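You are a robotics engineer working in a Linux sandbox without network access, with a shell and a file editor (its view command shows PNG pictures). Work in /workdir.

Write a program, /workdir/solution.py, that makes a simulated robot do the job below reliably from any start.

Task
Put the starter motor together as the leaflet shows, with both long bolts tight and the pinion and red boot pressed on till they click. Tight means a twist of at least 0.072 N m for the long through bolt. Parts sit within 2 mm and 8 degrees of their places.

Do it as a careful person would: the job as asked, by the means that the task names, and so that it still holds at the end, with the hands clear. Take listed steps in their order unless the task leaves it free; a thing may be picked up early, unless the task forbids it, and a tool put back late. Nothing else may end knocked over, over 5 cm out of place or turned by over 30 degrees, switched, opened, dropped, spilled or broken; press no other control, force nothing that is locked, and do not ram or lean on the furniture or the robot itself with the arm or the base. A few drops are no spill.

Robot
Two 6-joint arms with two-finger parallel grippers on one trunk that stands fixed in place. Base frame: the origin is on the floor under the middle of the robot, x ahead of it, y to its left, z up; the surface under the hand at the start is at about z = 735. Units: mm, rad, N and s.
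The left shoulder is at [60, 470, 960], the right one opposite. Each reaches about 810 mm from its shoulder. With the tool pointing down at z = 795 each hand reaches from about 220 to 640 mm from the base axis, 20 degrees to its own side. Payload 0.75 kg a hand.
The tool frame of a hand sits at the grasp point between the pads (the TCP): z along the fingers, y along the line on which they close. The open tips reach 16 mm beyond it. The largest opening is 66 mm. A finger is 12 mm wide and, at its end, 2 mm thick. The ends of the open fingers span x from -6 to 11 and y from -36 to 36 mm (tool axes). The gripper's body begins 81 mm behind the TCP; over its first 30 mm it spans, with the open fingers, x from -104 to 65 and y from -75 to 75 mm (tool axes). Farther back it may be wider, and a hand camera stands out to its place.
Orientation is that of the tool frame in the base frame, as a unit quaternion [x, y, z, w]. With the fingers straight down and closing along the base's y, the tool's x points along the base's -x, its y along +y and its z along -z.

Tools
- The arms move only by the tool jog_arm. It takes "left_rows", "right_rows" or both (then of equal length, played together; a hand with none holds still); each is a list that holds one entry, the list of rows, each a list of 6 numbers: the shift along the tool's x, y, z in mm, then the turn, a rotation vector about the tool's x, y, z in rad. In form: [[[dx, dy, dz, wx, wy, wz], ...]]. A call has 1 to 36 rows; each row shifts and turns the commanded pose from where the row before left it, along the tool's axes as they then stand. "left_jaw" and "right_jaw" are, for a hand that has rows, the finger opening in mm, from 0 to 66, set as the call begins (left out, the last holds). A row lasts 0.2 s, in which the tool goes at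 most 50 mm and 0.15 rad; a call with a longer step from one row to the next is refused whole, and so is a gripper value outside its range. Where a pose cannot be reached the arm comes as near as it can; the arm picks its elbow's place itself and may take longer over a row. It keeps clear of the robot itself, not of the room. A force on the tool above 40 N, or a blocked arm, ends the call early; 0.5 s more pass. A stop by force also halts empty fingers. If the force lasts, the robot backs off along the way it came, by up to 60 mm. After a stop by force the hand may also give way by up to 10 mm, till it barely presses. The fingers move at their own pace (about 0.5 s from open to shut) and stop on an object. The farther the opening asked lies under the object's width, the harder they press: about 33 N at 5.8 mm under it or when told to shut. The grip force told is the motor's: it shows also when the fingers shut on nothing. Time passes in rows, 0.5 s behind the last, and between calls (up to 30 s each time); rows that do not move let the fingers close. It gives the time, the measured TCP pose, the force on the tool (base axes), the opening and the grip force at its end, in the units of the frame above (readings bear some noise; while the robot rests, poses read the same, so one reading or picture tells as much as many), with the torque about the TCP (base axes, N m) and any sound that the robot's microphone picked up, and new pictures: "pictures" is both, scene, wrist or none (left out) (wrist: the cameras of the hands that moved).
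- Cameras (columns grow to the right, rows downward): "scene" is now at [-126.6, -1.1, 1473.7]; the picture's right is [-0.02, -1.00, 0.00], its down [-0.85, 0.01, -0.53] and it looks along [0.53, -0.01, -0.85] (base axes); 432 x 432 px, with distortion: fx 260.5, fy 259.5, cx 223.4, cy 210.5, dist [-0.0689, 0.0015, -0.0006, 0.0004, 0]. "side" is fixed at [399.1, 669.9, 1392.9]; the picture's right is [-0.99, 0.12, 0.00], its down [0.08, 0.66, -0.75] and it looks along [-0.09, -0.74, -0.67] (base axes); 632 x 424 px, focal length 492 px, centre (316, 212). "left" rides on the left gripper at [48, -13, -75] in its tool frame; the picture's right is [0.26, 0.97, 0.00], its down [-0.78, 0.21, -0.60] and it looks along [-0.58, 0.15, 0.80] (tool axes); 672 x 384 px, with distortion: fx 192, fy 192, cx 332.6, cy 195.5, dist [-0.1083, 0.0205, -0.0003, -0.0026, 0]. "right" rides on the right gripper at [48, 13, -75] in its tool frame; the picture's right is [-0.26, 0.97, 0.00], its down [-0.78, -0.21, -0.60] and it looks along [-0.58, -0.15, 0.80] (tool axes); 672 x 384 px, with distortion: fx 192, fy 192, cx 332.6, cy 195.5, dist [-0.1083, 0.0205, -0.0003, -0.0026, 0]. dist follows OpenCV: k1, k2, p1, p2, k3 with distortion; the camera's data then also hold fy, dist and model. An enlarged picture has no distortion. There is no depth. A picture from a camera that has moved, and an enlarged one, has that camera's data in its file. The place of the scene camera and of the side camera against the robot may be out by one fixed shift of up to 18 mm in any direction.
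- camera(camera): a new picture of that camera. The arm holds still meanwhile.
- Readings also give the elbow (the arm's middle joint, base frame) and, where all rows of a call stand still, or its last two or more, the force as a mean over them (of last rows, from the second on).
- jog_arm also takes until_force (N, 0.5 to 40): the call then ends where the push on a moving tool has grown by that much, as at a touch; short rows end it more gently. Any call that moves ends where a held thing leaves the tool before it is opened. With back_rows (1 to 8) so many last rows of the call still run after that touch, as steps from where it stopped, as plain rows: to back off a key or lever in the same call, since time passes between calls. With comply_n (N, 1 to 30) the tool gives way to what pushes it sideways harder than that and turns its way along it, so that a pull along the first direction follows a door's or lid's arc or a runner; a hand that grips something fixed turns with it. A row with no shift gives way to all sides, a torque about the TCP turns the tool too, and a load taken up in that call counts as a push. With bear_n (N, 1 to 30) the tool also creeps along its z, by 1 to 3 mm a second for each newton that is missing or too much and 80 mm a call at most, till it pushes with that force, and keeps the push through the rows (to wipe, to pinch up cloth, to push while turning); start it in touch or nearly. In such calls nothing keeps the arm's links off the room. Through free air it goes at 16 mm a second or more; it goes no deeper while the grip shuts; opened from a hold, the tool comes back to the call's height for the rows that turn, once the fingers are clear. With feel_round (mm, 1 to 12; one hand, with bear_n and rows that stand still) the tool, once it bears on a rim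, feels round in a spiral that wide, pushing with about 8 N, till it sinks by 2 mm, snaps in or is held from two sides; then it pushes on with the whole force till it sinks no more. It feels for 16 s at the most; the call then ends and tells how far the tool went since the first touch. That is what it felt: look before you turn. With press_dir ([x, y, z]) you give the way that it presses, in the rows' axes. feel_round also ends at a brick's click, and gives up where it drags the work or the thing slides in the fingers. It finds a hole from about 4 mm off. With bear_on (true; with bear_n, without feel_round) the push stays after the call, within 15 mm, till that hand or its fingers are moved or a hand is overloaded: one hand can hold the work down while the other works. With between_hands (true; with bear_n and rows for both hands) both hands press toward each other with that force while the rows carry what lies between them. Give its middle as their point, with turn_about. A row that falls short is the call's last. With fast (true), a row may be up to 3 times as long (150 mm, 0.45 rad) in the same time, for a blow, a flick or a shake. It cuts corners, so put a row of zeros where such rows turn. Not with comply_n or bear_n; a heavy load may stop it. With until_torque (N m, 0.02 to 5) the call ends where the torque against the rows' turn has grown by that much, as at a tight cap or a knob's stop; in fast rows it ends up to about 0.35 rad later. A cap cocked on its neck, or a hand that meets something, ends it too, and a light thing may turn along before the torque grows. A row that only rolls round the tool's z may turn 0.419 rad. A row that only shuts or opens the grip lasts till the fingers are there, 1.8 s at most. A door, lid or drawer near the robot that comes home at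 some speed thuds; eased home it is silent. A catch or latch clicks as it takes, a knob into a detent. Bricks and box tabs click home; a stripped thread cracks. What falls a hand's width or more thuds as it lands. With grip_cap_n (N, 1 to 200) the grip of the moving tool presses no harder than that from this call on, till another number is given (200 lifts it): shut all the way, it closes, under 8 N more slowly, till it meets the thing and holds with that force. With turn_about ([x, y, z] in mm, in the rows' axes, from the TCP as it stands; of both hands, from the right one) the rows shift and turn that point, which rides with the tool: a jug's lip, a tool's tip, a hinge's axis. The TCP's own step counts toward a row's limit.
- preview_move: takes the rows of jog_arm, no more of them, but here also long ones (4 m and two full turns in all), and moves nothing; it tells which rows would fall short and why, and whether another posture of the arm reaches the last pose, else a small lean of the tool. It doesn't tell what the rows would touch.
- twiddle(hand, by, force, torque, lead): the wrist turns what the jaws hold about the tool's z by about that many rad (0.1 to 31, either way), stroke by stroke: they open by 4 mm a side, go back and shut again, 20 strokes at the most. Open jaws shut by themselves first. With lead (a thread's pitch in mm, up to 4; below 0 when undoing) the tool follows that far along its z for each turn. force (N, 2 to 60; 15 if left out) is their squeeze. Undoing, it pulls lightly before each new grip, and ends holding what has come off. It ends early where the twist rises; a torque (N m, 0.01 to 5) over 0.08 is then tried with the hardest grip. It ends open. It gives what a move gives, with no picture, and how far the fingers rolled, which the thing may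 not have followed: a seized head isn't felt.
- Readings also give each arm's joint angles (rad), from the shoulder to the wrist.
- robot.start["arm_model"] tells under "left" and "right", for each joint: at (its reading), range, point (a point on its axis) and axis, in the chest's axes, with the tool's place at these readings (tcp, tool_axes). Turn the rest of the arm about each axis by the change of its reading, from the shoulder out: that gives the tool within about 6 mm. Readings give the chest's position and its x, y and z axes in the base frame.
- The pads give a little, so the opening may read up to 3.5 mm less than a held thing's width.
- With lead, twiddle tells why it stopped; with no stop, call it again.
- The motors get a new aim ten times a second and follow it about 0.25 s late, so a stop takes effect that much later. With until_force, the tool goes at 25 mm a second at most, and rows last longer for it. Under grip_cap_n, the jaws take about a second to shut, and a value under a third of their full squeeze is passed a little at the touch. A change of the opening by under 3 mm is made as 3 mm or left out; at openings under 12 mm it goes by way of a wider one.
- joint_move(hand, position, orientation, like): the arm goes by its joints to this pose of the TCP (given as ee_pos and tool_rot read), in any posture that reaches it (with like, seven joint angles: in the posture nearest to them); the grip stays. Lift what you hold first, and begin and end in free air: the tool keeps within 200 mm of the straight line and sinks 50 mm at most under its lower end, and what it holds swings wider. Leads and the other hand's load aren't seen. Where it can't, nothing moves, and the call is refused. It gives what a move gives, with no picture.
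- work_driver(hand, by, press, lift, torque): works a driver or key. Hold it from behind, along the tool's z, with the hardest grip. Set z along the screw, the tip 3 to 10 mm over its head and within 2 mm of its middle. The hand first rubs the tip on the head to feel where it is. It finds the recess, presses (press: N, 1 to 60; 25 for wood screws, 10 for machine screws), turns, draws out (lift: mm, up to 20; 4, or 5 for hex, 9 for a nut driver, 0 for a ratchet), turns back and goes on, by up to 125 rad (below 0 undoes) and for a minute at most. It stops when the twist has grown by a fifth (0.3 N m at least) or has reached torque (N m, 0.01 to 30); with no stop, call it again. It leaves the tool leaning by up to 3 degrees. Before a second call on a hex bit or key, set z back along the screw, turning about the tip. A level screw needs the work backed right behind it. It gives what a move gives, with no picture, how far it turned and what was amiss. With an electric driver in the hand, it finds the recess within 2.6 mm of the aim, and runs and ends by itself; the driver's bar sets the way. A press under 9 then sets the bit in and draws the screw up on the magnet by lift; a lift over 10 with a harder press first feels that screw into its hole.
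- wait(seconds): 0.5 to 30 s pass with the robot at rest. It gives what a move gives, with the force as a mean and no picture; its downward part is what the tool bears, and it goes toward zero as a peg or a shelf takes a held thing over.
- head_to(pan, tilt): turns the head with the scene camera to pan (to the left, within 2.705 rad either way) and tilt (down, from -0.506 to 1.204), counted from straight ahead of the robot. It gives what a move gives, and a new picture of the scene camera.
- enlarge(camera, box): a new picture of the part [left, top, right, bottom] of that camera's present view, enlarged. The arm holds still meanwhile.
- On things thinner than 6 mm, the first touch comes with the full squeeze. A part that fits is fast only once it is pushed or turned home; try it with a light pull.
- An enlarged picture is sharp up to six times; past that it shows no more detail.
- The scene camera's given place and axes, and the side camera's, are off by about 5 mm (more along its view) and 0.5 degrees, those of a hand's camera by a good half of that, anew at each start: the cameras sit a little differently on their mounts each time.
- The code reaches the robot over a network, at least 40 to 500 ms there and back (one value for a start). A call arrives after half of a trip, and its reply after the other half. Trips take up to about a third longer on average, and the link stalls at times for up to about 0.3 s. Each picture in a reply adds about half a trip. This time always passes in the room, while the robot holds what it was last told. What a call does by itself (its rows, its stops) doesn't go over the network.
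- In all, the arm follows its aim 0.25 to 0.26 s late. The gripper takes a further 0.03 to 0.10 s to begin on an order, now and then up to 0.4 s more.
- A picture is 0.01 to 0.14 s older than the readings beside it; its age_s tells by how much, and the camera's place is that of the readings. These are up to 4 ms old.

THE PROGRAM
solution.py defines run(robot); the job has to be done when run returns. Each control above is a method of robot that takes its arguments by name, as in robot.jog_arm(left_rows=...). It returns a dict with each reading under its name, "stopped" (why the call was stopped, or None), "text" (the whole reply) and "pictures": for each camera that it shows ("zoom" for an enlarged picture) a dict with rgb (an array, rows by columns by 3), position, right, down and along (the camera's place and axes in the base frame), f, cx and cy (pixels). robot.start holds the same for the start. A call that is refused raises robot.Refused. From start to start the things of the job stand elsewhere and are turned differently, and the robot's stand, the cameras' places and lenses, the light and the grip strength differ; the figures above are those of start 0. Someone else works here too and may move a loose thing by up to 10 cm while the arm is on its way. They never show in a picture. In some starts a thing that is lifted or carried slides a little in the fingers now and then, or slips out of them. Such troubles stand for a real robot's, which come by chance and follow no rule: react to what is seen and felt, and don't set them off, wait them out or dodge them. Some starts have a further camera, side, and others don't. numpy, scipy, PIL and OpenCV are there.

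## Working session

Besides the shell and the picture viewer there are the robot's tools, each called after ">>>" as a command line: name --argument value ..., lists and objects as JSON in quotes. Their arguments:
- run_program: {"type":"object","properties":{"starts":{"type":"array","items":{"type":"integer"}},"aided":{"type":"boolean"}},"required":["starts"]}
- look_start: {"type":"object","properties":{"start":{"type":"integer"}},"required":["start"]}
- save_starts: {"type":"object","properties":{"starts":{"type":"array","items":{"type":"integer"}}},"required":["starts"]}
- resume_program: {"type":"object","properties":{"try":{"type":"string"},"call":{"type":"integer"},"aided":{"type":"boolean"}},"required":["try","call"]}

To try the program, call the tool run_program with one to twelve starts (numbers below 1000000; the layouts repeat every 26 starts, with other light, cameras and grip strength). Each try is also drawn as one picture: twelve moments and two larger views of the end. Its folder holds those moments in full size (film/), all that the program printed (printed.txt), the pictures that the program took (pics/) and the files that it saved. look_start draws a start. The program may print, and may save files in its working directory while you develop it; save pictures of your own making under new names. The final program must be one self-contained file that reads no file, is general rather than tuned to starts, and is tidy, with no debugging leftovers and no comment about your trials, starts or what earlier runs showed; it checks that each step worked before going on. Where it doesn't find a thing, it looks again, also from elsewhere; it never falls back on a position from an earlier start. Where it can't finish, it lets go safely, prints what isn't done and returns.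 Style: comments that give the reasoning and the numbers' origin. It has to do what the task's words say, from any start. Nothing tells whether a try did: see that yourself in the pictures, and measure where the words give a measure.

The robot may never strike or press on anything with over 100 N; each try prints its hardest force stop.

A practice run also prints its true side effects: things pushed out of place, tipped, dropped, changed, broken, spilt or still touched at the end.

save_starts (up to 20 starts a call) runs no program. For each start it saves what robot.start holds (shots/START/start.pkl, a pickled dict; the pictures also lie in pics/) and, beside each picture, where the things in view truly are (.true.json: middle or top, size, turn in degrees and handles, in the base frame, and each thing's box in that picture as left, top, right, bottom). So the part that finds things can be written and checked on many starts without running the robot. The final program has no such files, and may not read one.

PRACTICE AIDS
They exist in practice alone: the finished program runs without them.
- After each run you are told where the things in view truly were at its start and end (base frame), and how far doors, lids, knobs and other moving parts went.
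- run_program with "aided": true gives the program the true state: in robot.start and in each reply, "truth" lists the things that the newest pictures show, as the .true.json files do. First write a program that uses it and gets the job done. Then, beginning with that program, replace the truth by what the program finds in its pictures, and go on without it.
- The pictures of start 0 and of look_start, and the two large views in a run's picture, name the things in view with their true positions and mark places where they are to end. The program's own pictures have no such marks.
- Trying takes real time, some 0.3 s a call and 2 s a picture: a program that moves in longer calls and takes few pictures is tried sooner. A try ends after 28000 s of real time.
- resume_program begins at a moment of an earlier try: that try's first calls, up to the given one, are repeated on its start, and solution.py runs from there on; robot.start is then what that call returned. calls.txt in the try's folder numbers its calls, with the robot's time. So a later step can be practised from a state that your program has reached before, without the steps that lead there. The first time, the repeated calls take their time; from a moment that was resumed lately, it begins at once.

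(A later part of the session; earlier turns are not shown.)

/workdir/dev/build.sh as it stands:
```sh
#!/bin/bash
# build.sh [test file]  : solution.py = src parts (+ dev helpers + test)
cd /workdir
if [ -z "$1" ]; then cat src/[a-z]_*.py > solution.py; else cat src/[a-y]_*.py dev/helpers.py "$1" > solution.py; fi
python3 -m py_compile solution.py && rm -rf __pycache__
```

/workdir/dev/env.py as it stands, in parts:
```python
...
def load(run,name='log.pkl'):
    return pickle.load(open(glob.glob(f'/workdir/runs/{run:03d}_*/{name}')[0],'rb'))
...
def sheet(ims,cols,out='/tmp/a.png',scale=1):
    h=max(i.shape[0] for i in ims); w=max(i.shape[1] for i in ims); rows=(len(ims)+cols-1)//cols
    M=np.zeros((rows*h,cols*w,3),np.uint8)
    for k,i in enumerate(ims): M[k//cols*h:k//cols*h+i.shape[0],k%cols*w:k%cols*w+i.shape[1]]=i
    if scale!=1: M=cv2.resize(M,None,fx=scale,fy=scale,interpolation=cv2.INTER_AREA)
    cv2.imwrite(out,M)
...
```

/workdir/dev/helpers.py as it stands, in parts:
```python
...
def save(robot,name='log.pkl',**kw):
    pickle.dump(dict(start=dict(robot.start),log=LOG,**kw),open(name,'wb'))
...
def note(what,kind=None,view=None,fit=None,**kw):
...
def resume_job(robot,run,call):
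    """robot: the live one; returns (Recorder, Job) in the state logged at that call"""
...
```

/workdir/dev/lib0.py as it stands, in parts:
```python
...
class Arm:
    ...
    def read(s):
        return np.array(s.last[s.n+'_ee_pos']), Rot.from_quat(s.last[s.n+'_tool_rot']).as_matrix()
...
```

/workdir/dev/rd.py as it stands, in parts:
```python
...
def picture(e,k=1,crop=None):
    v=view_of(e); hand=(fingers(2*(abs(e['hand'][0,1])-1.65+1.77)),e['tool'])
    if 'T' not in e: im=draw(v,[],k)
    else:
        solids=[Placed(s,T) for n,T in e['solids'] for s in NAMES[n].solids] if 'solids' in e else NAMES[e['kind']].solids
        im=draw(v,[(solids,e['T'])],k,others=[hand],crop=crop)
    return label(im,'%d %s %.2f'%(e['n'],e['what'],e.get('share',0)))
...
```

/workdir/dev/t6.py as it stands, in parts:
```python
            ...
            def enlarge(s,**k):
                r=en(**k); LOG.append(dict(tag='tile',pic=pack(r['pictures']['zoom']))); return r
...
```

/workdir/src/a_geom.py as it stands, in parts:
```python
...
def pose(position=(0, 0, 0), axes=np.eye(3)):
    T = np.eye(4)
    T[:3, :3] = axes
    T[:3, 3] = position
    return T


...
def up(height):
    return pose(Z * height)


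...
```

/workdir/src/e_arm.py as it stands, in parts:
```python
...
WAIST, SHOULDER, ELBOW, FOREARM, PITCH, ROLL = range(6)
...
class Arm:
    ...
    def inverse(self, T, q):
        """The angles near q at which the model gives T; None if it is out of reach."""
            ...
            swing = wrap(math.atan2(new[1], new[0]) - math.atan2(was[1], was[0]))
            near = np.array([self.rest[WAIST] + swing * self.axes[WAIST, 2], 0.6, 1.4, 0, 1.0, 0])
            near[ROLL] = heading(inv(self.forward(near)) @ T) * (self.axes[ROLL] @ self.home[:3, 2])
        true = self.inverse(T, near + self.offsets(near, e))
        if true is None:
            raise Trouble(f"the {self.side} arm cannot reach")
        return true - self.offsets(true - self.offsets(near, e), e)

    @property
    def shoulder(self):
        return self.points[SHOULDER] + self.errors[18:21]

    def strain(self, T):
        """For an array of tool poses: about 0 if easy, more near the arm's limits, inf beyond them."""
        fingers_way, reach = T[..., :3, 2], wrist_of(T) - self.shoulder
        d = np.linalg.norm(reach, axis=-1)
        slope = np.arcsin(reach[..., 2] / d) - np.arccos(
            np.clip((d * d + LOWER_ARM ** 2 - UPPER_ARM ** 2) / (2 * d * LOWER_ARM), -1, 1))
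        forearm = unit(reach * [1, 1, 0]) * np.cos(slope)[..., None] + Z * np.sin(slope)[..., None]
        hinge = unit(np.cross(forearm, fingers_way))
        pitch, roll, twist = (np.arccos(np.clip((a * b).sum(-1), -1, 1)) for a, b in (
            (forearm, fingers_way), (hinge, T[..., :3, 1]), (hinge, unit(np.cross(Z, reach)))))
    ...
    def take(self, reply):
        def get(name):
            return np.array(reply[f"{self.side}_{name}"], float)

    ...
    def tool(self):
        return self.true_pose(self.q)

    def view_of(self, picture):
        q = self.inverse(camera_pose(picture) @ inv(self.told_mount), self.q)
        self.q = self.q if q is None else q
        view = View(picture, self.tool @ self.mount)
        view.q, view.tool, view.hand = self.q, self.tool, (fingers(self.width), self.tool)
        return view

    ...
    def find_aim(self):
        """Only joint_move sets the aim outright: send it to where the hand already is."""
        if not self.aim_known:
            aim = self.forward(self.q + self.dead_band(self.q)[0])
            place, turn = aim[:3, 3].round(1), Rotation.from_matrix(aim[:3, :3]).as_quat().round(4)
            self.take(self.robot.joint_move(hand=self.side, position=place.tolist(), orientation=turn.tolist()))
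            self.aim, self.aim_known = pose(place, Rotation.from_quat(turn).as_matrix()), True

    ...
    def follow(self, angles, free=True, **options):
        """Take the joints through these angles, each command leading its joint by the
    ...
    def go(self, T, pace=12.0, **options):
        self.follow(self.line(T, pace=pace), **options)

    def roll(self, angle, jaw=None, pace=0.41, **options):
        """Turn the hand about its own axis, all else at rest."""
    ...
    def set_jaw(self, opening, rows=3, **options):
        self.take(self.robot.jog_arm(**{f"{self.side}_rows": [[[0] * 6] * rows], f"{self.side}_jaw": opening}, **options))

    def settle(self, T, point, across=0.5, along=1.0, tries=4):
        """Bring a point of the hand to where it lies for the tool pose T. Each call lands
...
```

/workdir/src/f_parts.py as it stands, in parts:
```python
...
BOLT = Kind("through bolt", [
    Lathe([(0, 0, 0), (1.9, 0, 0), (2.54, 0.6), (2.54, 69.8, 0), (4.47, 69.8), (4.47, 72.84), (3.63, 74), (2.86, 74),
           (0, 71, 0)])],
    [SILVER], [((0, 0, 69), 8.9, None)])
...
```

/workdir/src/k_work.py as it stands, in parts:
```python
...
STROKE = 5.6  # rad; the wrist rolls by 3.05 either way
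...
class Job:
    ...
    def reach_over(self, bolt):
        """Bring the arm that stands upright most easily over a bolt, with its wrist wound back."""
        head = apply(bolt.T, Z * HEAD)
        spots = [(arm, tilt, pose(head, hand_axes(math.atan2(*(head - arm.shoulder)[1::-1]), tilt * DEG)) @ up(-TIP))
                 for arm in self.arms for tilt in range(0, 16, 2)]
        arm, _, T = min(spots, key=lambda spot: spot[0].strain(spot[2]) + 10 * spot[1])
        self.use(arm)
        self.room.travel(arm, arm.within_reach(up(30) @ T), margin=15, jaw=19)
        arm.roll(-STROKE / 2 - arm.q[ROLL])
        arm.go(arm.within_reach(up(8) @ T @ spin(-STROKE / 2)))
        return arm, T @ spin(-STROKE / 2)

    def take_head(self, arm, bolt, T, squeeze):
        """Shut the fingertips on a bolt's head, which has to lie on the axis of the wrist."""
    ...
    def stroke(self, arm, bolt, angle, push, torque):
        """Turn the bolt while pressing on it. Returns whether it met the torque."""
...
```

>>> resume_program --try "032_start2" --call 444

```text
start 2: the program ran to its end; ended at 876 s after 89 calls; force stops 0; side effects: none; picture: runs/036_start2/film.png
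truly, at the start (base frame, mm): starter end bracket middle [412.0, 20.0, 756.0], turned -90.0 degrees; ball bearing middle [355.0, 120.0, 756.0], turned -90.0 degrees; brown brush holder middle [355.0, 195.0, 758.0], turned -90.0 degrees; carbon brush middle [554.0, -65.0, 741.0], turned 45.0 degrees; carbon brush middle [314.0, 347.0, 741.0], turned -153.0 degrees; starter armature middle [477.0, 304.0, 795.0], turned 65.0 degrees; red seal ring middle [355.0, 275.0, 754.0], turned -90.0 degrees; black magnet housing middle [437.0, 206.0, 773.0], turned 78.0 degrees; brass shim middle [355.0, -75.0, 754.0], turned -90.0 degrees; starter nose cover middle [365.0, -150.0, 756.0], turned -90.0 degrees; long through bolt middle [485.0, -185.0, 782.0], turned -90.0 degrees; long through bolt middle [485.0, -235.0, 782.0], turned -90.0 degrees; steel pinion middle [458.0, -67.0, 751.0], turned -17.0 degrees; red terminal boot middle [442.0, -120.0, 752.0], turned -167.0 degrees; green cross screwdriver middle [280.0, -130.0, 760.0], turned -90.0 degrees; starter parts board middle [385.0, 20.0, 765.0], turned -90.0 degrees
truly, at the end (base frame, mm): starter end bracket middle [414.0, 21.0, 756.0], turned -101.0 degrees; starter armature middle [412.0, 22.0, 798.0], turned 21.0 degrees; red seal ring middle [412.0, 22.0, 757.0], turned -132.0 degrees; black magnet housing middle [412.0, 21.0, 787.0], turned 61.0 degrees; starter nose cover middle [412.0, 21.0, 822.0], turned -102.0 degrees; long through bolt middle [419.0, 55.0, 792.0], turned 7.0 degrees; long through bolt middle [405.0, -12.0, 789.0], turned 140.0 degrees; steel pinion middle [458.0, -67.0, 751.0], turned -17.0 degrees; red terminal boot middle [442.0, -120.0, 753.0], turned -167.0 degrees; starter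 parts board middle [385.0, 20.0, 765.0], turned -90.0 degrees; green cross screwdriver middle [280.0, -130.0, 760.0], turned -90.0 degrees; starter leaflet middle [690.0, 75.0, 868.0], turned -95.0 degrees; yellow patch lead middle [514.0, -465.0, 737.0]; red patch lead middle [514.0, -595.0, 737.0]; yellow plug middle [609.0, -501.0, 741.0], turned -90.0 degrees; red plug middle [609.0, -559.0, 741.0], turned -90.0 degrees
^^^^^^^^^^^^^^^^^
  File "solution.py", line 718, in follow
    self.play(commands + commands[-1:] * 2 + [angles[-1] + sag], **options)
    ~~~~~~~~~^^^^^^^^^^^^^^^^^^^^^^^^^^^^^^^^^^^^^^^^^^^^^^^^^^^^^^^^^^^^^^
  File "solution.py", line 686, in play
    raise Trouble(f"the {self.side} arm stopped: {self.reply['stopped'] or 'out of reach'}")
<run_path>.Trouble: the left arm stopped: out of reach
```

```bash
cd /workdir; rm -f /tmp/a.png; python3 dev/rd.py 36 2 0-9999 head | cut -c1-170
```

```text
449 727s motor brack [0.2 -0.5 0.3|-0.2 -0.2 -1.7] 0.49
449 727s head bolt z=9.83 was=10.00 0.56
460 744s nip bolt [0.1 -0.0 1.1]
462 749s stroke bolt turned=5.59 twist=-0.00 F=[1.9 2.4 4.8] met=None
466 755s motor brack [0.2 -1.0 -0.1|-0.0 -0.0 -2.4] 0.50
466 755s head bolt z=9.05 was=9.29 0.57
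475 768s nip bolt [-0.2 -0.2 0.7]
477 774s stroke bolt turned=5.59 twist=0.06 F=[0.9 1.2 3.6] met=None
481 780s motor brack [-0.3 -1.6 -0.0|-0.1 -0.0 -2.2] 0.49
481 780s head bolt z=8.20 was=8.58 0.55
485 786s nip bolt [-0.1 -0.9 1.6]
487 791s stroke bolt turned=5.59 twist=0.00 F=[1.0 0.2 1.9] met=None
491 797s motor brack [-0.2 -1.5 -0.5|-0.4 -0.6 -1.9] 0.49
491 797s head bolt z=7.84 was=7.86 0.58
500 811s nip bolt [-0.0 -0.3 0.2]
502 816s stroke bolt turned=5.59 twist=0.01 F=[-2.3 -3.3 -0.4] met=None
506 822s motor brack [0.1 -0.5 -0.3|0.1 0.0 -2.1] 0.50
506 822s head bolt z=7.29 was=7.15 0.56
511 830s nip bolt [0.4 -0.1 -0.1]
513 835s stroke bolt turned=5.59 twist=0.02 F=[-0.3 -0.4 1.2] met=None
516 841s done bolt 
522 858s motor brack [-0.7 -1.1 1.1|0.0 1.3 -1.6] 0.49
522 858s head bolt z=10.53 was=10.00 0.58
526 865s nip bolt [-0.3 0.6 -0.6]
528 870s stroke bolt turned=-5.59 twist=0.03 F=[-4.1 3.9 0.0] met=None
532 873s motor brack [0.9 2.9 -0.7|0.1 -1.1 -1.6] 0.48
532 873s head bolt z=9.51 was=10.71 0.53
```

```bash
cd /workdir && python3 - <<'E'
def sub(f,a,b,n=1):
    s=open(f).read(); assert a in s,(f,a); open(f,'w').write(s.replace(a,b) if n==0 else s.replace(a,b,n))
sub('src/k_work.py','arm.q[ROLL]','arm.rolled',0)
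sub('src/e_arm.py','''    def view_of(self''','''    @property
    def rolled(self):
        """How far the wrist is rolled about the tool's z."""
        return self.q[ROLL] * np.sign(self.axes[ROLL] @ self.home[:3, 2])

    def view_of(self''')
E
cat > dev/x1.py <<'E'
def run(robot):
    robot,job=resume_job(robot,'036_start2',516)
    arm=min(job.arms,key=lambda a:a.tool[2,3]); arm.go(up(30)@arm.tool)
    A,B=[p for p in job.fitted if p.kind is BOLT]
    try:
        arm,T=job.reach_over(A)
        for k in range(5):
            job.take_head(arm,A,T,200)
            if job.stroke(arm,A,STROKE,[4,8,12,12,12][k],0.2): break
        job.take_head(arm,A,T,200); note('ready',BOLT)
        for rep in range(2):
            arm.load=-12; arm.follow([arm.q],free=False); out=[]
            for k in range(14):
                arm.roll(0.4); out.append(arm.twist)
                if 'sound' in arm.reply or arm.reply['stopped']: print(arm.reply['text'].split('\n')[-2:]); break
                if arm.twist>.2: break
            print(np.array(out),arm.force,arm.width); arm.load=0; arm.follow([arm.q],free=False); arm.set_jaw(19); arm.roll(-2.8-arm.rolled)
            A.in_motor=up(-.4*len(out)*.8/6.28)@A.in_motor
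            job.take_head(arm,A,T,200); note('ready',BOLT)
    except Exception: print(traceback.format_exc()[-400:])
    save(robot)
E
dev/build.sh dev/x1.py
```

```text
(no output)
```

>>> resume_program --try "036_start2" --call 516

```text
start 2: the program ran to its end; ended at 1011 s after 113 calls; force stops 0; side effects: st bolt0 is still touched; picture: runs/037_start2/film.png
truly, at the start (base frame, mm): starter end bracket middle [412.0, 20.0, 756.0], turned -90.0 degrees; ball bearing middle [355.0, 120.0, 756.0], turned -90.0 degrees; brown brush holder middle [355.0, 195.0, 758.0], turned -90.0 degrees; carbon brush middle [554.0, -65.0, 741.0], turned 45.0 degrees; carbon brush middle [314.0, 347.0, 741.0], turned -153.0 degrees; starter armature middle [477.0, 304.0, 795.0], turned 65.0 degrees; red seal ring middle [355.0, 275.0, 754.0], turned -90.0 degrees; black magnet housing middle [437.0, 206.0, 773.0], turned 78.0 degrees; brass shim middle [355.0, -75.0, 754.0], turned -90.0 degrees; starter nose cover middle [365.0, -150.0, 756.0], turned -90.0 degrees; long through bolt middle [485.0, -185.0, 782.0], turned -90.0 degrees; long through bolt middle [485.0, -235.0, 782.0], turned -90.0 degrees; steel pinion middle [458.0, -67.0, 751.0], turned -17.0 degrees; red terminal boot middle [442.0, -120.0, 752.0], turned -167.0 degrees; green cross screwdriver middle [280.0, -130.0, 760.0], turned -90.0 degrees; starter parts board middle [385.0, 20.0, 765.0], turned -90.0 degrees
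truly, at the end (base frame, mm): starter end bracket middle [416.0, 33.0, 756.0], turned -101.0 degrees; starter armature middle [414.0, 34.0, 798.0], turned 22.0 degrees; red seal ring middle [414.0, 34.0, 757.0], turned -131.0 degrees; black magnet housing middle [414.0, 34.0, 787.0], turned 63.0 degrees; starter nose cover middle [413.0, 34.0, 822.0], turned -101.0 degrees; long through bolt middle [421.0, 67.0, 788.0], turned -88.0 degrees; long through bolt middle [408.0, 0.0, 789.0], turned 140.0 degrees; steel pinion middle [458.0, -67.0, 751.0], turned -17.0 degrees; red terminal boot middle [442.0, -120.0, 753.0], turned -167.0 degrees; starter parts board middle [385.0, 20.0, 765.0], turned -90.0 degrees; green cross screwdriver middle [280.0, -130.0, 760.0], turned -90.0 degrees; starter leaflet middle [690.0, 75.0, 868.0], turned -95.0 degrees; yellow patch lead middle [514.0, -465.0, 737.0]; red patch lead middle [514.0, -595.0, 737.0]; yellow plug middle [609.0, -501.0, 741.0], turned -90.0 degrees; red plug middle [609.0, -559.0, 741.0], turned -90.0 degrees
[ 0.03 -0.01  0.    0.03  0.06 -0.01 -0.01 -0.   -0.02 -0.01  0.05  0.04 -0.    0.05] [-2.1  2.5  3.9] 7.3
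[ 0.03  0.01  0.    0.02 -0.01  0.04  0.02  0.    0.05  0.03  0.01  0.07  0.09  0.13] [-1.4  1.5  4.9] 7.7
```

```bash
cd /workdir; rm -f /tmp/a.png; python3 dev/rd.py 37 2 0-9999 head | cut -c1-170
```

```text
522 858s motor brack [-0.9 -1.3 1.1|-0.0 1.3 -1.6] 0.50
522 858s head bolt z=10.47 was=10.00 0.60
528 868s nip bolt [-0.5 0.2 0.3]
530 872s stroke bolt turned=5.59 twist=0.01 F=[-3.2 3.1 -1.0] met=None
534 878s motor brack [0.8 2.2 -1.1|-0.0 -0.7 -0.8] 0.49
534 878s head bolt z=9.93 was=9.29 0.59
539 886s nip bolt [-0.3 0.1 0.6]
541 891s stroke bolt turned=5.59 twist=0.06 F=[2.2 -3.0 8.2] met=None
545 897s motor brack [0.0 1.7 0.3|0.1 0.3 -0.3] 0.49
545 897s head bolt z=9.06 was=8.58 0.64
551 906s nip bolt [-0.2 0.2 -0.6]
553 911s stroke bolt turned=5.59 twist=-0.01 F=[-1.3 1.2 9.9] met=None
557 917s motor brack [1.2 3.0 0.6|0.2 0.3 1.6] 0.49
557 917s head bolt z=8.43 was=7.86 0.61
560 921s nip bolt [-0.3 -0.4 0.2]
562 926s stroke bolt turned=5.59 twist=-0.01 F=[2.9 -4.0 7.4] met=None
566 932s motor brack [0.4 1.0 -0.7|-0.3 -0.4 -0.0] 0.47
566 932s head bolt z=7.56 was=7.15 0.61
569 937s nip bolt [-0.1 -0.1 0.5]
571 942s stroke bolt turned=5.59 twist=0.02 F=[-1.3 1.3 10.0] met=None
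575 948s motor brack [0.2 2.4 1.1|0.4 0.5 1.1] 0.48
575 948s head bolt z=7.06 was=6.44 0.66
579 954s nip bolt [-0.5 -0.1 0.5]
579 954s ready bolt 
598 974s motor brack [0.4 2.0 -0.8|0.0 -0.2 0.4] 0.46
598 974s head bolt z=6.42 was=5.73 0.62
608 988s nip bolt [-0.8 0.2 -0.1]
608 988s ready bolt 
627 1008s motor brack [-1.2 2.2 0.7|-0.5 0.1 -1.7] 0.52
627 1008s head bolt z=4.97 was=5.01 0.64
629 1011s nip bolt [0.2 0.0 -0.3]
629 1011s ready bolt 
```

```bash
cd /workdir && cat > dev/x1.py <<'E'
def run(robot):
    robot,job=resume_job(robot,'037_start2',629)
    arm=min(job.arms,key=lambda a:a.tool[2,3])
    A,B=[p for p in job.fitted if p.kind is BOLT]
    def twist(n=6):
        t=[arm.twist]
        for _ in range(n-1): arm.take(robot.wait(seconds=.5)); t.append(arm.twist)
        return np.array(t)
    def pic(): robot.enlarge(camera=arm.side,box=[200,70,470,224])
    print('rest',twist(8)); pic()
    arm.load=-12; arm.follow([arm.q],free=False); r0=arm.rolled
    for k in range(12):
        arm.roll(0.1 if k<2 else 0.4); 
        if 'sound' in arm.reply or arm.reply['stopped']: print(arm.reply['text'].split('\n')[-2:]); break
        t=twist(); print('%.2f'%(arm.rolled-r0),t,'%.3f'%t.mean(),arm.width,arm.reply['left_grip_force'],arm.tool[:3,3])
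        if k%4==3: pic()
    save(robot)
E
dev/build.sh dev/x1.py
```

```text
(no output)
```

>>> resume_program --try "037_start2" --call 629

```text
start 2: the program ran to its end; ended at 1099 s after 84 calls; force stops 0; side effects: st bolt0 is still touched; picture: runs/038_start2/film.png
truly, at the start (base frame, mm): starter end bracket middle [412.0, 20.0, 756.0], turned -90.0 degrees; ball bearing middle [355.0, 120.0, 756.0], turned -90.0 degrees; brown brush holder middle [355.0, 195.0, 758.0], turned -90.0 degrees; carbon brush middle [554.0, -65.0, 741.0], turned 45.0 degrees; carbon brush middle [314.0, 347.0, 741.0], turned -153.0 degrees; starter armature middle [477.0, 304.0, 795.0], turned 65.0 degrees; red seal ring middle [355.0, 275.0, 754.0], turned -90.0 degrees; black magnet housing middle [437.0, 206.0, 773.0], turned 78.0 degrees; brass shim middle [355.0, -75.0, 754.0], turned -90.0 degrees; starter nose cover middle [365.0, -150.0, 756.0], turned -90.0 degrees; long through bolt middle [485.0, -185.0, 782.0], turned -90.0 degrees; long through bolt middle [485.0, -235.0, 782.0], turned -90.0 degrees; steel pinion middle [458.0, -67.0, 751.0], turned -17.0 degrees; red terminal boot middle [442.0, -120.0, 752.0], turned -167.0 degrees; green cross screwdriver middle [280.0, -130.0, 760.0], turned -90.0 degrees; starter parts board middle [385.0, 20.0, 765.0], turned -90.0 degrees
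truly, at the end (base frame, mm): starter end bracket middle [386.0, 68.0, 756.0], turned -179.0 degrees; red seal ring middle [386.0, 70.0, 757.0], turned 151.0 degrees; black magnet housing middle [385.0, 70.0, 787.0], turned -15.0 degrees; starter nose cover middle [386.0, 70.0, 822.0], turned -178.0 degrees; long through bolt middle [420.0, 70.0, 788.0], turned 173.0 degrees; long through bolt middle [352.0, 69.0, 789.0], turned 63.0 degrees; steel pinion middle [458.0, -66.0, 751.0], turned -17.0 degrees; red terminal boot middle [442.0, -119.0, 753.0], turned -167.0 degrees; starter parts board middle [385.0, 21.0, 765.0], turned -90.0 degrees; green cross screwdriver middle [280.0, -129.0, 760.0], turned -90.0 degrees; starter leaflet middle [690.0, 75.0, 868.0], turned -95.0 degrees; yellow patch lead middle [514.0, -465.0, 737.0]; red patch lead middle [514.0, -595.0, 737.0]; yellow plug middle [609.0, -501.0, 741.0], turned -90.0 degrees; red plug middle [609.0, -559.0, 741.0], turned -90.0 degrees; yellow plug middle [609.0, -429.0, 741.0], turned -90.0 degrees
rest [-0.02  0.04  0.06  0.05  0.01  0.    0.05  0.  ]
0.10 [0.14 0.04 0.04 0.06 0.11 0.04] 0.073 7.3 32.8 [412.8   62.12 837.41]
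0.19 [0.12 0.04 0.05 0.05 0.03 0.04] 0.054 7.3 32.9 [412.62  62.17 837.42]
0.60 [0.04 0.04 0.04 0.08 0.07 0.06] 0.051 7.3 33.2 [413.02  63.3  837.54]
1.00 [0.08 0.04 0.07 0.05 0.05 0.05] 0.054 7.3 33.1 [413.43  63.75 837.55]
1.40 [0.1  0.03 0.05 0.04 0.02 0.01] 0.044 7.3 33.4 [413.37  63.8  837.43]
1.80 [0.13 0.08 0.07 0.04 0.08 0.07] 0.081 7.3 33.1 [413.26  63.74 837.42]
2.19 [0.1  0.08 0.04 0.08 0.07 0.13] 0.081 7.3 33.5 [412.7   63.6  837.14]
2.60 [0.08 0.08 0.05 0.06 0.04 0.01] 0.054 7.3 32.9 [412.73  63.13 837.43]
3.00 [0.11 0.06 0.04 0.08 0.02 0.05] 0.064 7.3 33.2 [412.36  62.28 837.21]
3.40 [0.13 0.07 0.06 0.05 0.06 0.06] 0.068 7.3 32.7 [411.53  61.54 837.51]
3.79 [0.08 0.08 0.06 0.08 0.07 0.05] 0.071 7.3 33.4 [410.86  61.36 837.4 ]
4.19 [0.11 0.07 0.03 0.02 0.06 0.03] 0.051 7.3 33.2 [410.94  62.08 837.21]
```

```bash
cd /workdir && cat > dev/x1.py <<'E'
def run(robot):
    robot,job=resume_job(robot,'037_start2',608)
    arm=min(job.arms,key=lambda a:a.tool[2,3])
    def truth():
        r=robot.camera(camera='scene'); t=r.get('truth',[]); r2=robot.camera(camera=arm.side); t=t+r2.get('truth',[])
        b=[x for x in t if 'bolt' in x['name'] and x['centre'][1]>40]; k=[x for x in t if 'bracket' in x['name']]
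        return b[0] if b else None,k[0] if k else None
    b,k=truth(); print(b)
    for tq,push in ((0.04,10),(0.06,10),(0.08,10),(0.10,10),(0.12,10),(0.12,16),(0.15,16)):
        if arm.rolled>1.5:
            arm.load=0; arm.follow([arm.q],free=False); arm.set_jaw(19); arm.roll(-2.8-arm.rolled); arm.set_jaw(0)
        arm.load=-push; arm.follow([arm.q],free=False); r0=arm.rolled
        arm.roll(5.6 if tq==.04 else 1.2,until_torque=tq); st=arm.reply['stopped']; tw=arm.twist
        b,k=truth()
        print(tq,push,'%.2f'%(arm.rolled-r0),'%.2f'%tw,arm.width,arm.tool[:3,3],st and st[:150],b and (b['centre'],b['yaw']),k and k['yaw'])
        arm.find_aim()
    save(robot)
E
dev/build.sh dev/x1.py
```

```text
(no output)
```

>>> resume_program --try "037_start2" --call 608 --aided true

```text
start 2: the program ran to its end; ended at 1025 s after 39 calls; force stops 0; side effects: st bolt0 is still touched; picture: runs/039_start2/film.png
truly, at the start (base frame, mm): starter end bracket middle [412.0, 20.0, 756.0], turned -90.0 degrees; ball bearing middle [355.0, 120.0, 756.0], turned -90.0 degrees; brown brush holder middle [355.0, 195.0, 758.0], turned -90.0 degrees; carbon brush middle [554.0, -65.0, 741.0], turned 45.0 degrees; carbon brush middle [314.0, 347.0, 741.0], turned -153.0 degrees; starter armature middle [477.0, 304.0, 795.0], turned 65.0 degrees; red seal ring middle [355.0, 275.0, 754.0], turned -90.0 degrees; black magnet housing middle [437.0, 206.0, 773.0], turned 78.0 degrees; brass shim middle [355.0, -75.0, 754.0], turned -90.0 degrees; starter nose cover middle [365.0, -150.0, 756.0], turned -90.0 degrees; long through bolt middle [485.0, -185.0, 782.0], turned -90.0 degrees; long through bolt middle [485.0, -235.0, 782.0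], turned -90.0 degrees; steel pinion middle [458.0, -67.0, 751.0], turned -17.0 degrees; red terminal boot middle [442.0, -120.0, 752.0], turned -167.0 degrees; green cross screwdriver middle [280.0, -130.0, 760.0], turned -90.0 degrees; starter parts board middle [385.0, 20.0, 765.0], turned -90.0 degrees
truly, at the end (base frame, mm): starter end bracket middle [385.0, 55.0, 756.0], turned -158.0 degrees; red seal ring middle [384.0, 57.0, 757.0], turned 172.0 degrees; black magnet housing middle [384.0, 57.0, 787.0], turned 6.0 degrees; starter nose cover middle [385.0, 58.0, 822.0], turned -158.0 degrees; long through bolt middle [415.0, 70.0, 788.0], turned -152.0 degrees; long through bolt middle [352.0, 44.0, 789.0], turned 83.0 degrees; steel pinion middle [458.0, -67.0, 751.0], turned -17.0 degrees; red terminal boot middle [442.0, -120.0, 753.0], turned -167.0 degrees; starter parts board middle [385.0, 20.0, 765.0], turned -90.0 degrees; green cross screwdriver middle [280.0, -130.0, 760.0], turned -90.0 degrees; starter leaflet middle [690.0, 75.0, 868.0], turned -95.0 degrees; yellow patch lead middle [514.0, -465.0, 737.0]; red patch lead middle [514.0, -595.0, 737.0]; yellow plug middle [609.0, -501.0, 741.0], turned -90.0 degrees; red plug middle [609.0, -559.0, 741.0], turned -90.0 degrees; yellow plug middle [609.0, -429.0, 741.0], turned -90.0 degrees
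{'name': 'long through bolt', 'centre': [420.0, 64.0, 788.0], 'size': [9.0, 9.0, 74.0], 'yaw': -147.0, 'tilt': 0, 'foot_top_z': [751.0, 825.0]}
0.04 10 5.25 -0.06 7.3 [411.42  60.82 837.84] stopped in row 14 (left hand): the torque grew by the amount asked; the commanded pose is now the measured one ([419.0, 67.0, 788.0], -73.0) -108.0
0.06 10 0.28 -0.02 7.3 [411.24  61.68 838.04] stopped in row 3 (left hand): the torque grew by the amount asked; the commanded pose is now the measured one ([419.0, 67.0, 788.0], -68.0) -108.0
0.08 10 0.56 -0.09 7.3 [411.1   62.73 837.55] stopped in row 3 (left hand): the torque grew by the amount asked; the commanded pose is now the measured one ([418.0, 67.0, 788.0], -90.0) -117.0
0.1 10 0.33 -0.08 7.3 [410.35  63.38 837.61] stopped in row 3 (left hand): the torque grew by the amount asked; the commanded pose is now the measured one ([417.0, 68.0, 788.0], -109.0) -140.0
0.12 10 0.46 -0.06 7.3 [410.19  63.59 837.6 ] stopped in row 3 (left hand): the torque grew by the amount asked; the commanded pose is now the measured one ([417.0, 69.0, 788.0], -108.0) -140.0
0.12 16 1.18 0.11 7.3 [409.09  63.16 837.44] None ([415.0, 70.0, 788.0], -146.0) -158.0
0.15 16 1.18 0.11 7.3 [407.55  62.01 837.42] None ([415.0, 70.0, 788.0], -152.0) -158.0
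```

```bash
cd /workdir && cat > dev/x1.py <<'E'
def run(robot):
    robot,job=resume_job(robot,'037_start2',608)
    arm=min(job.arms,key=lambda a:a.tool[2,3])
    def truth():
        t=robot.camera(camera='scene').get('truth',[])
        b=[x for x in t if 'bolt' in x['name'] and x['centre'][1]>45]; k=[x for x in t if 'bracket' in x['name'] or 'cover' in x['name']]
        return ((b[0]['yaw']-k[0]['yaw']+180)%360-180,k[0]['yaw']) if b and k else None
    def series(tag,n,step):
        t=[]; lag=[]
        for _ in range(n):
            arm.roll(step); t.append(arm.twist); lag.append(np.sign(arm.rolled*arm.q[ROLL])*(arm.inverse(arm.aim,arm.q)-arm.q)[ROLL]*1000)
        print(tag,'twist %.3f'%np.mean(t),'lag %.1f'%np.mean(lag),np.array(t),'w',arm.width,'z %.1f'%arm.tool[2,3],truth())
    def regrip(z):
        arm.load=0; arm.follow([arm.q],free=False); T=arm.tool; arm.set_jaw(19); arm.roll(-2.8-arm.rolled)
        T=pose([*T[:2,3],z],arm.tool[:3,:3]); arm.settle(T,Z*16,.8,.4,12); arm.set_jaw(0)
    regrip(839.2); print(arm.tool[2,3],truth())
    series('free',12,0.3); series('p0',6,.2); series('p0',6,.2)
    regrip(839); series('p0',8,.15)
    for p in (6,12,18):
        regrip(839); arm.load=-p; arm.follow([arm.q],free=False); series('p%d'%p,6,.15); series('p%d'%p,6,.15)
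    save(robot)
E
dev/build.sh dev/x1.py
```

```text
(no output)
```

>>> resume_program --try "037_start2" --call 608 --aided true

```text
start 2: the program ran to its end; ended at 1178 s after 150 calls; force stops 0; side effects: st bolt0 is still touched; picture: runs/040_start2/film.png
truly, at the start (base frame, mm): starter end bracket middle [412.0, 20.0, 756.0], turned -90.0 degrees; ball bearing middle [355.0, 120.0, 756.0], turned -90.0 degrees; brown brush holder middle [355.0, 195.0, 758.0], turned -90.0 degrees; carbon brush middle [554.0, -65.0, 741.0], turned 45.0 degrees; carbon brush middle [314.0, 347.0, 741.0], turned -153.0 degrees; starter armature middle [477.0, 304.0, 795.0], turned 65.0 degrees; red seal ring middle [355.0, 275.0, 754.0], turned -90.0 degrees; black magnet housing middle [437.0, 206.0, 773.0], turned 78.0 degrees; brass shim middle [355.0, -75.0, 754.0], turned -90.0 degrees; starter nose cover middle [365.0, -150.0, 756.0], turned -90.0 degrees; long through bolt middle [485.0, -185.0, 782.0], turned -90.0 degrees; long through bolt middle [485.0, -235.0, 782.0], turned -90.0 degrees; steel pinion middle [458.0, -67.0, 751.0], turned -17.0 degrees; red terminal boot middle [442.0, -120.0, 752.0], turned -167.0 degrees; green cross screwdriver middle [280.0, -130.0, 760.0], turned -90.0 degrees; starter parts board middle [385.0, 20.0, 765.0], turned -90.0 degrees
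truly, at the end (base frame, mm): starter end bracket middle [389.0, 49.0, 757.0], turned -133.0 degrees; starter armature middle [387.0, 51.0, 798.0], turned -10.0 degrees; red seal ring middle [387.0, 51.0, 757.0], turned -163.0 degrees; black magnet housing middle [387.0, 51.0, 787.0], turned 31.0 degrees; starter nose cover middle [387.0, 51.0, 822.0], turned -133.0 degrees; long through bolt middle [411.0, 75.0, 787.0], turned -150.0 degrees; long through bolt middle [364.0, 26.0, 789.0], turned 108.0 degrees; steel pinion middle [458.0, -67.0, 751.0], turned -17.0 degrees; red terminal boot middle [442.0, -119.0, 753.0], turned -167.0 degrees; starter parts board middle [385.0, 20.0, 765.0], turned -90.0 degrees; green cross screwdriver middle [280.0, -130.0, 760.0], turned -90.0 degrees; starter leaflet middle [690.0, 75.0, 868.0], turned -95.0 degrees; yellow patch lead middle [514.0, -465.0, 737.0]; red patch lead middle [514.0, -595.0, 737.0]; yellow plug middle [609.0, -501.0, 741.0], turned -90.0 degrees; red plug middle [609.0, -559.0, 741.0], turned -90.0 degrees
839.0866492403622 (-49.0, -98.0)
free twist 0.021 lag 6.0 [-0.    0.05  0.02  0.04  0.04  0.03  0.   -0.01  0.01  0.02  0.04  0.  ] w 7.3 z 838.8 (105.0, -97.0)
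p0 twist 0.047 lag 5.4 [0.03 0.05 0.06 0.05 0.04 0.05] w 7.3 z 838.7 (38.0, -99.0)
p0 twist 0.085 lag 30.7 [0.07 0.08 0.1  0.07 0.1  0.09] w 7.3 z 839.1 (17.0, -121.0)
p0 twist 0.026 lag 145.4 [ 0.06  0.04  0.01 -0.02  0.03  0.03  0.04  0.02] w 0.0 z 840.8 (23.0, -122.0)
p6 twist 0.089 lag 149.9 [0.03 0.03 0.06 0.13 0.16 0.13] w 7.3 z 838.7 (-3.0, -122.0)
p6 twist 0.100 lag 149.6 [0.13 0.16 0.07 0.04 0.09 0.11] w 7.3 z 838.5 (-8.0, -123.0)
p12 twist 0.103 lag 148.2 [0.12 0.13 0.1  0.05 0.11 0.1 ] w 7.3 z 837.3 (-9.0, -125.0)
p12 twist 0.120 lag 152.7 [0.13 0.17 0.11 0.12 0.13 0.07] w 7.3 z 837.5 (-13.0, -128.0)
p18 twist 0.069 lag 146.9 [0.05 0.02 0.07 0.13 0.1  0.04] w 7.3 z 837.5 (-14.0, -129.0)
p18 twist 0.124 lag 148.3 [0.06 0.16 0.15 0.17 0.06 0.15] w 7.7 z 837.0 (-17.0, -133.0)
```

```bash
cd /workdir
rm -f /tmp/a.png; python3 dev/rd.py 32 0 121-191 > /tmp/o.txt; cut -c1-110 /tmp/o.txt | head -44; python3 - <<'E'
exec(open('/workdir/dev/rd.py').read().split("if __name__")[0])
d=pickle.load(open('/workdir/runs/032_start0/log.pkl','rb'))
L=[e for e in d['log'] if e['tag']=='note' and 'pic' in e and 121<=e['n']<=191 and e['what'] in('pregrasp','hold','inspect')]
sheet([picture(e,2,(480,400)) for e in L[:2]+L[3:6]+L[-1:]],3)
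E
```

```text
121 241s inspect holde [-0.1 -0.4 -0.1|-0.0 0.0 -0.2] 0.55
121 241s begin brush 
123 248s locate brush 0.64
123 248s plan brush cost=7.13 arm=left lean=24
125 255s pregrasp brush 0.66
130 264s grasp brush [-0.8 0.1 0.5]
132 266s shut brush width=10.80
134 268s hold brush [0.3 0.1 -1.2|-0.3 -0.0 0.3] 0.62
136 276s hold brush [-0.0 0.0 0.0|-0.1 0.0 -0.1] 0.60
137 276s motor brack [0.0 0.1 -0.1|0.0 0.0 -0.0] 0.55
137 276s refit holde [0.1 -0.0 -0.0|-0.1 -0.0 0.1] 0.54
140 281s hold brush [0.0 -0.0 -0.1|-0.1 -0.1 -0.1] 0.61
141 281s motor brack [-0.0 0.1 -0.0|0.0 -0.0 0.0] 0.55
141 281s refit holde [0.0 0.0 -0.0|-0.0 -0.1 -0.1] 0.51
142 284s settled brush [-0.3 -0.2 0.9]
   lower 5.8(0.4,-0.7) 5.7(1.7,-1.9)
146 289s hold brush [0.0 0.0 -0.0|-0.1 0.1 -0.2] 0.62
147 289s motor brack [2.9 -2.8 -0.9|-0.7 -0.9 0.6] 0.34
147 289s refit holde [-0.0 0.1 0.0|0.1 0.2 0.8] 0.49
150 295s settled brush [-0.1 -0.3 0.5]
   lower 7.9(0.4,-0.4) 7.6(1.3,-1.7)
154 300s hold brush [-0.0 0.0 -0.1|-0.1 -0.2 0.2] 0.59
155 300s motor brack [-0.2 0.1 0.8|0.6 1.0 0.1] 0.49
155 300s refit holde [0.1 0.7 -0.1|-0.0 -0.2 -0.5] 0.53
157 305s settled brush [-0.5 -0.1 0.7]
   lower 7.8(0.3,-0.5) 7.0(1.7,-1.7)
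161 310s hold brush [0.1 -0.1 -0.2|0.2 -0.2 -0.4] 0.59
162 310s motor brack [0.1 0.1 0.1|0.0 -0.2 0.2] 0.53
162 310s refit holde [-0.3 0.0 0.0|-0.1 0.1 -0.2] 0.53
166 318s settled brush [0.5 -0.4 0.9]
   lower 6.4(0.5,-0.8) 5.8(1.6,-2.6)
170 323s hold brush [0.3 0.0 -0.3|-0.3 0.6 0.0] 0.58
171 323s motor brack [1.0 -1.9 -0.0|0.1 0.0 0.5] 0.57
171 323s refit holde [-0.1 0.1 -0.0|-0.2 0.1 0.1] 0.51
175 331s settled brush [0.2 -0.1 1.0]
   lower 6.0(0.7,0.5) 6.1(1.7,-0.8)
179 336s hold brush [-0.4 0.1 0.4|0.0 -0.7 0.1] 0.62
180 336s motor brack [0.8 -2.1 0.3|-0.0 0.0 -0.6] 0.56
180 336s refit holde [-0.0 -0.1 -0.0|0.0 -0.0 0.3] 0.54
183 342s settled brush [-0.4 0.0 -1.0]
   lower 5.8(0.6,-2.3) -0.1(0.0,0.0)
190 352s motor brack [0.4 -1.6 0.2|-0.1 0.1 0.4] 0.51
191 352s inspect brush [-0.9 1.9 1.3|0.5 1.0 -1.1] 0.55
191 352s begin brush 
```

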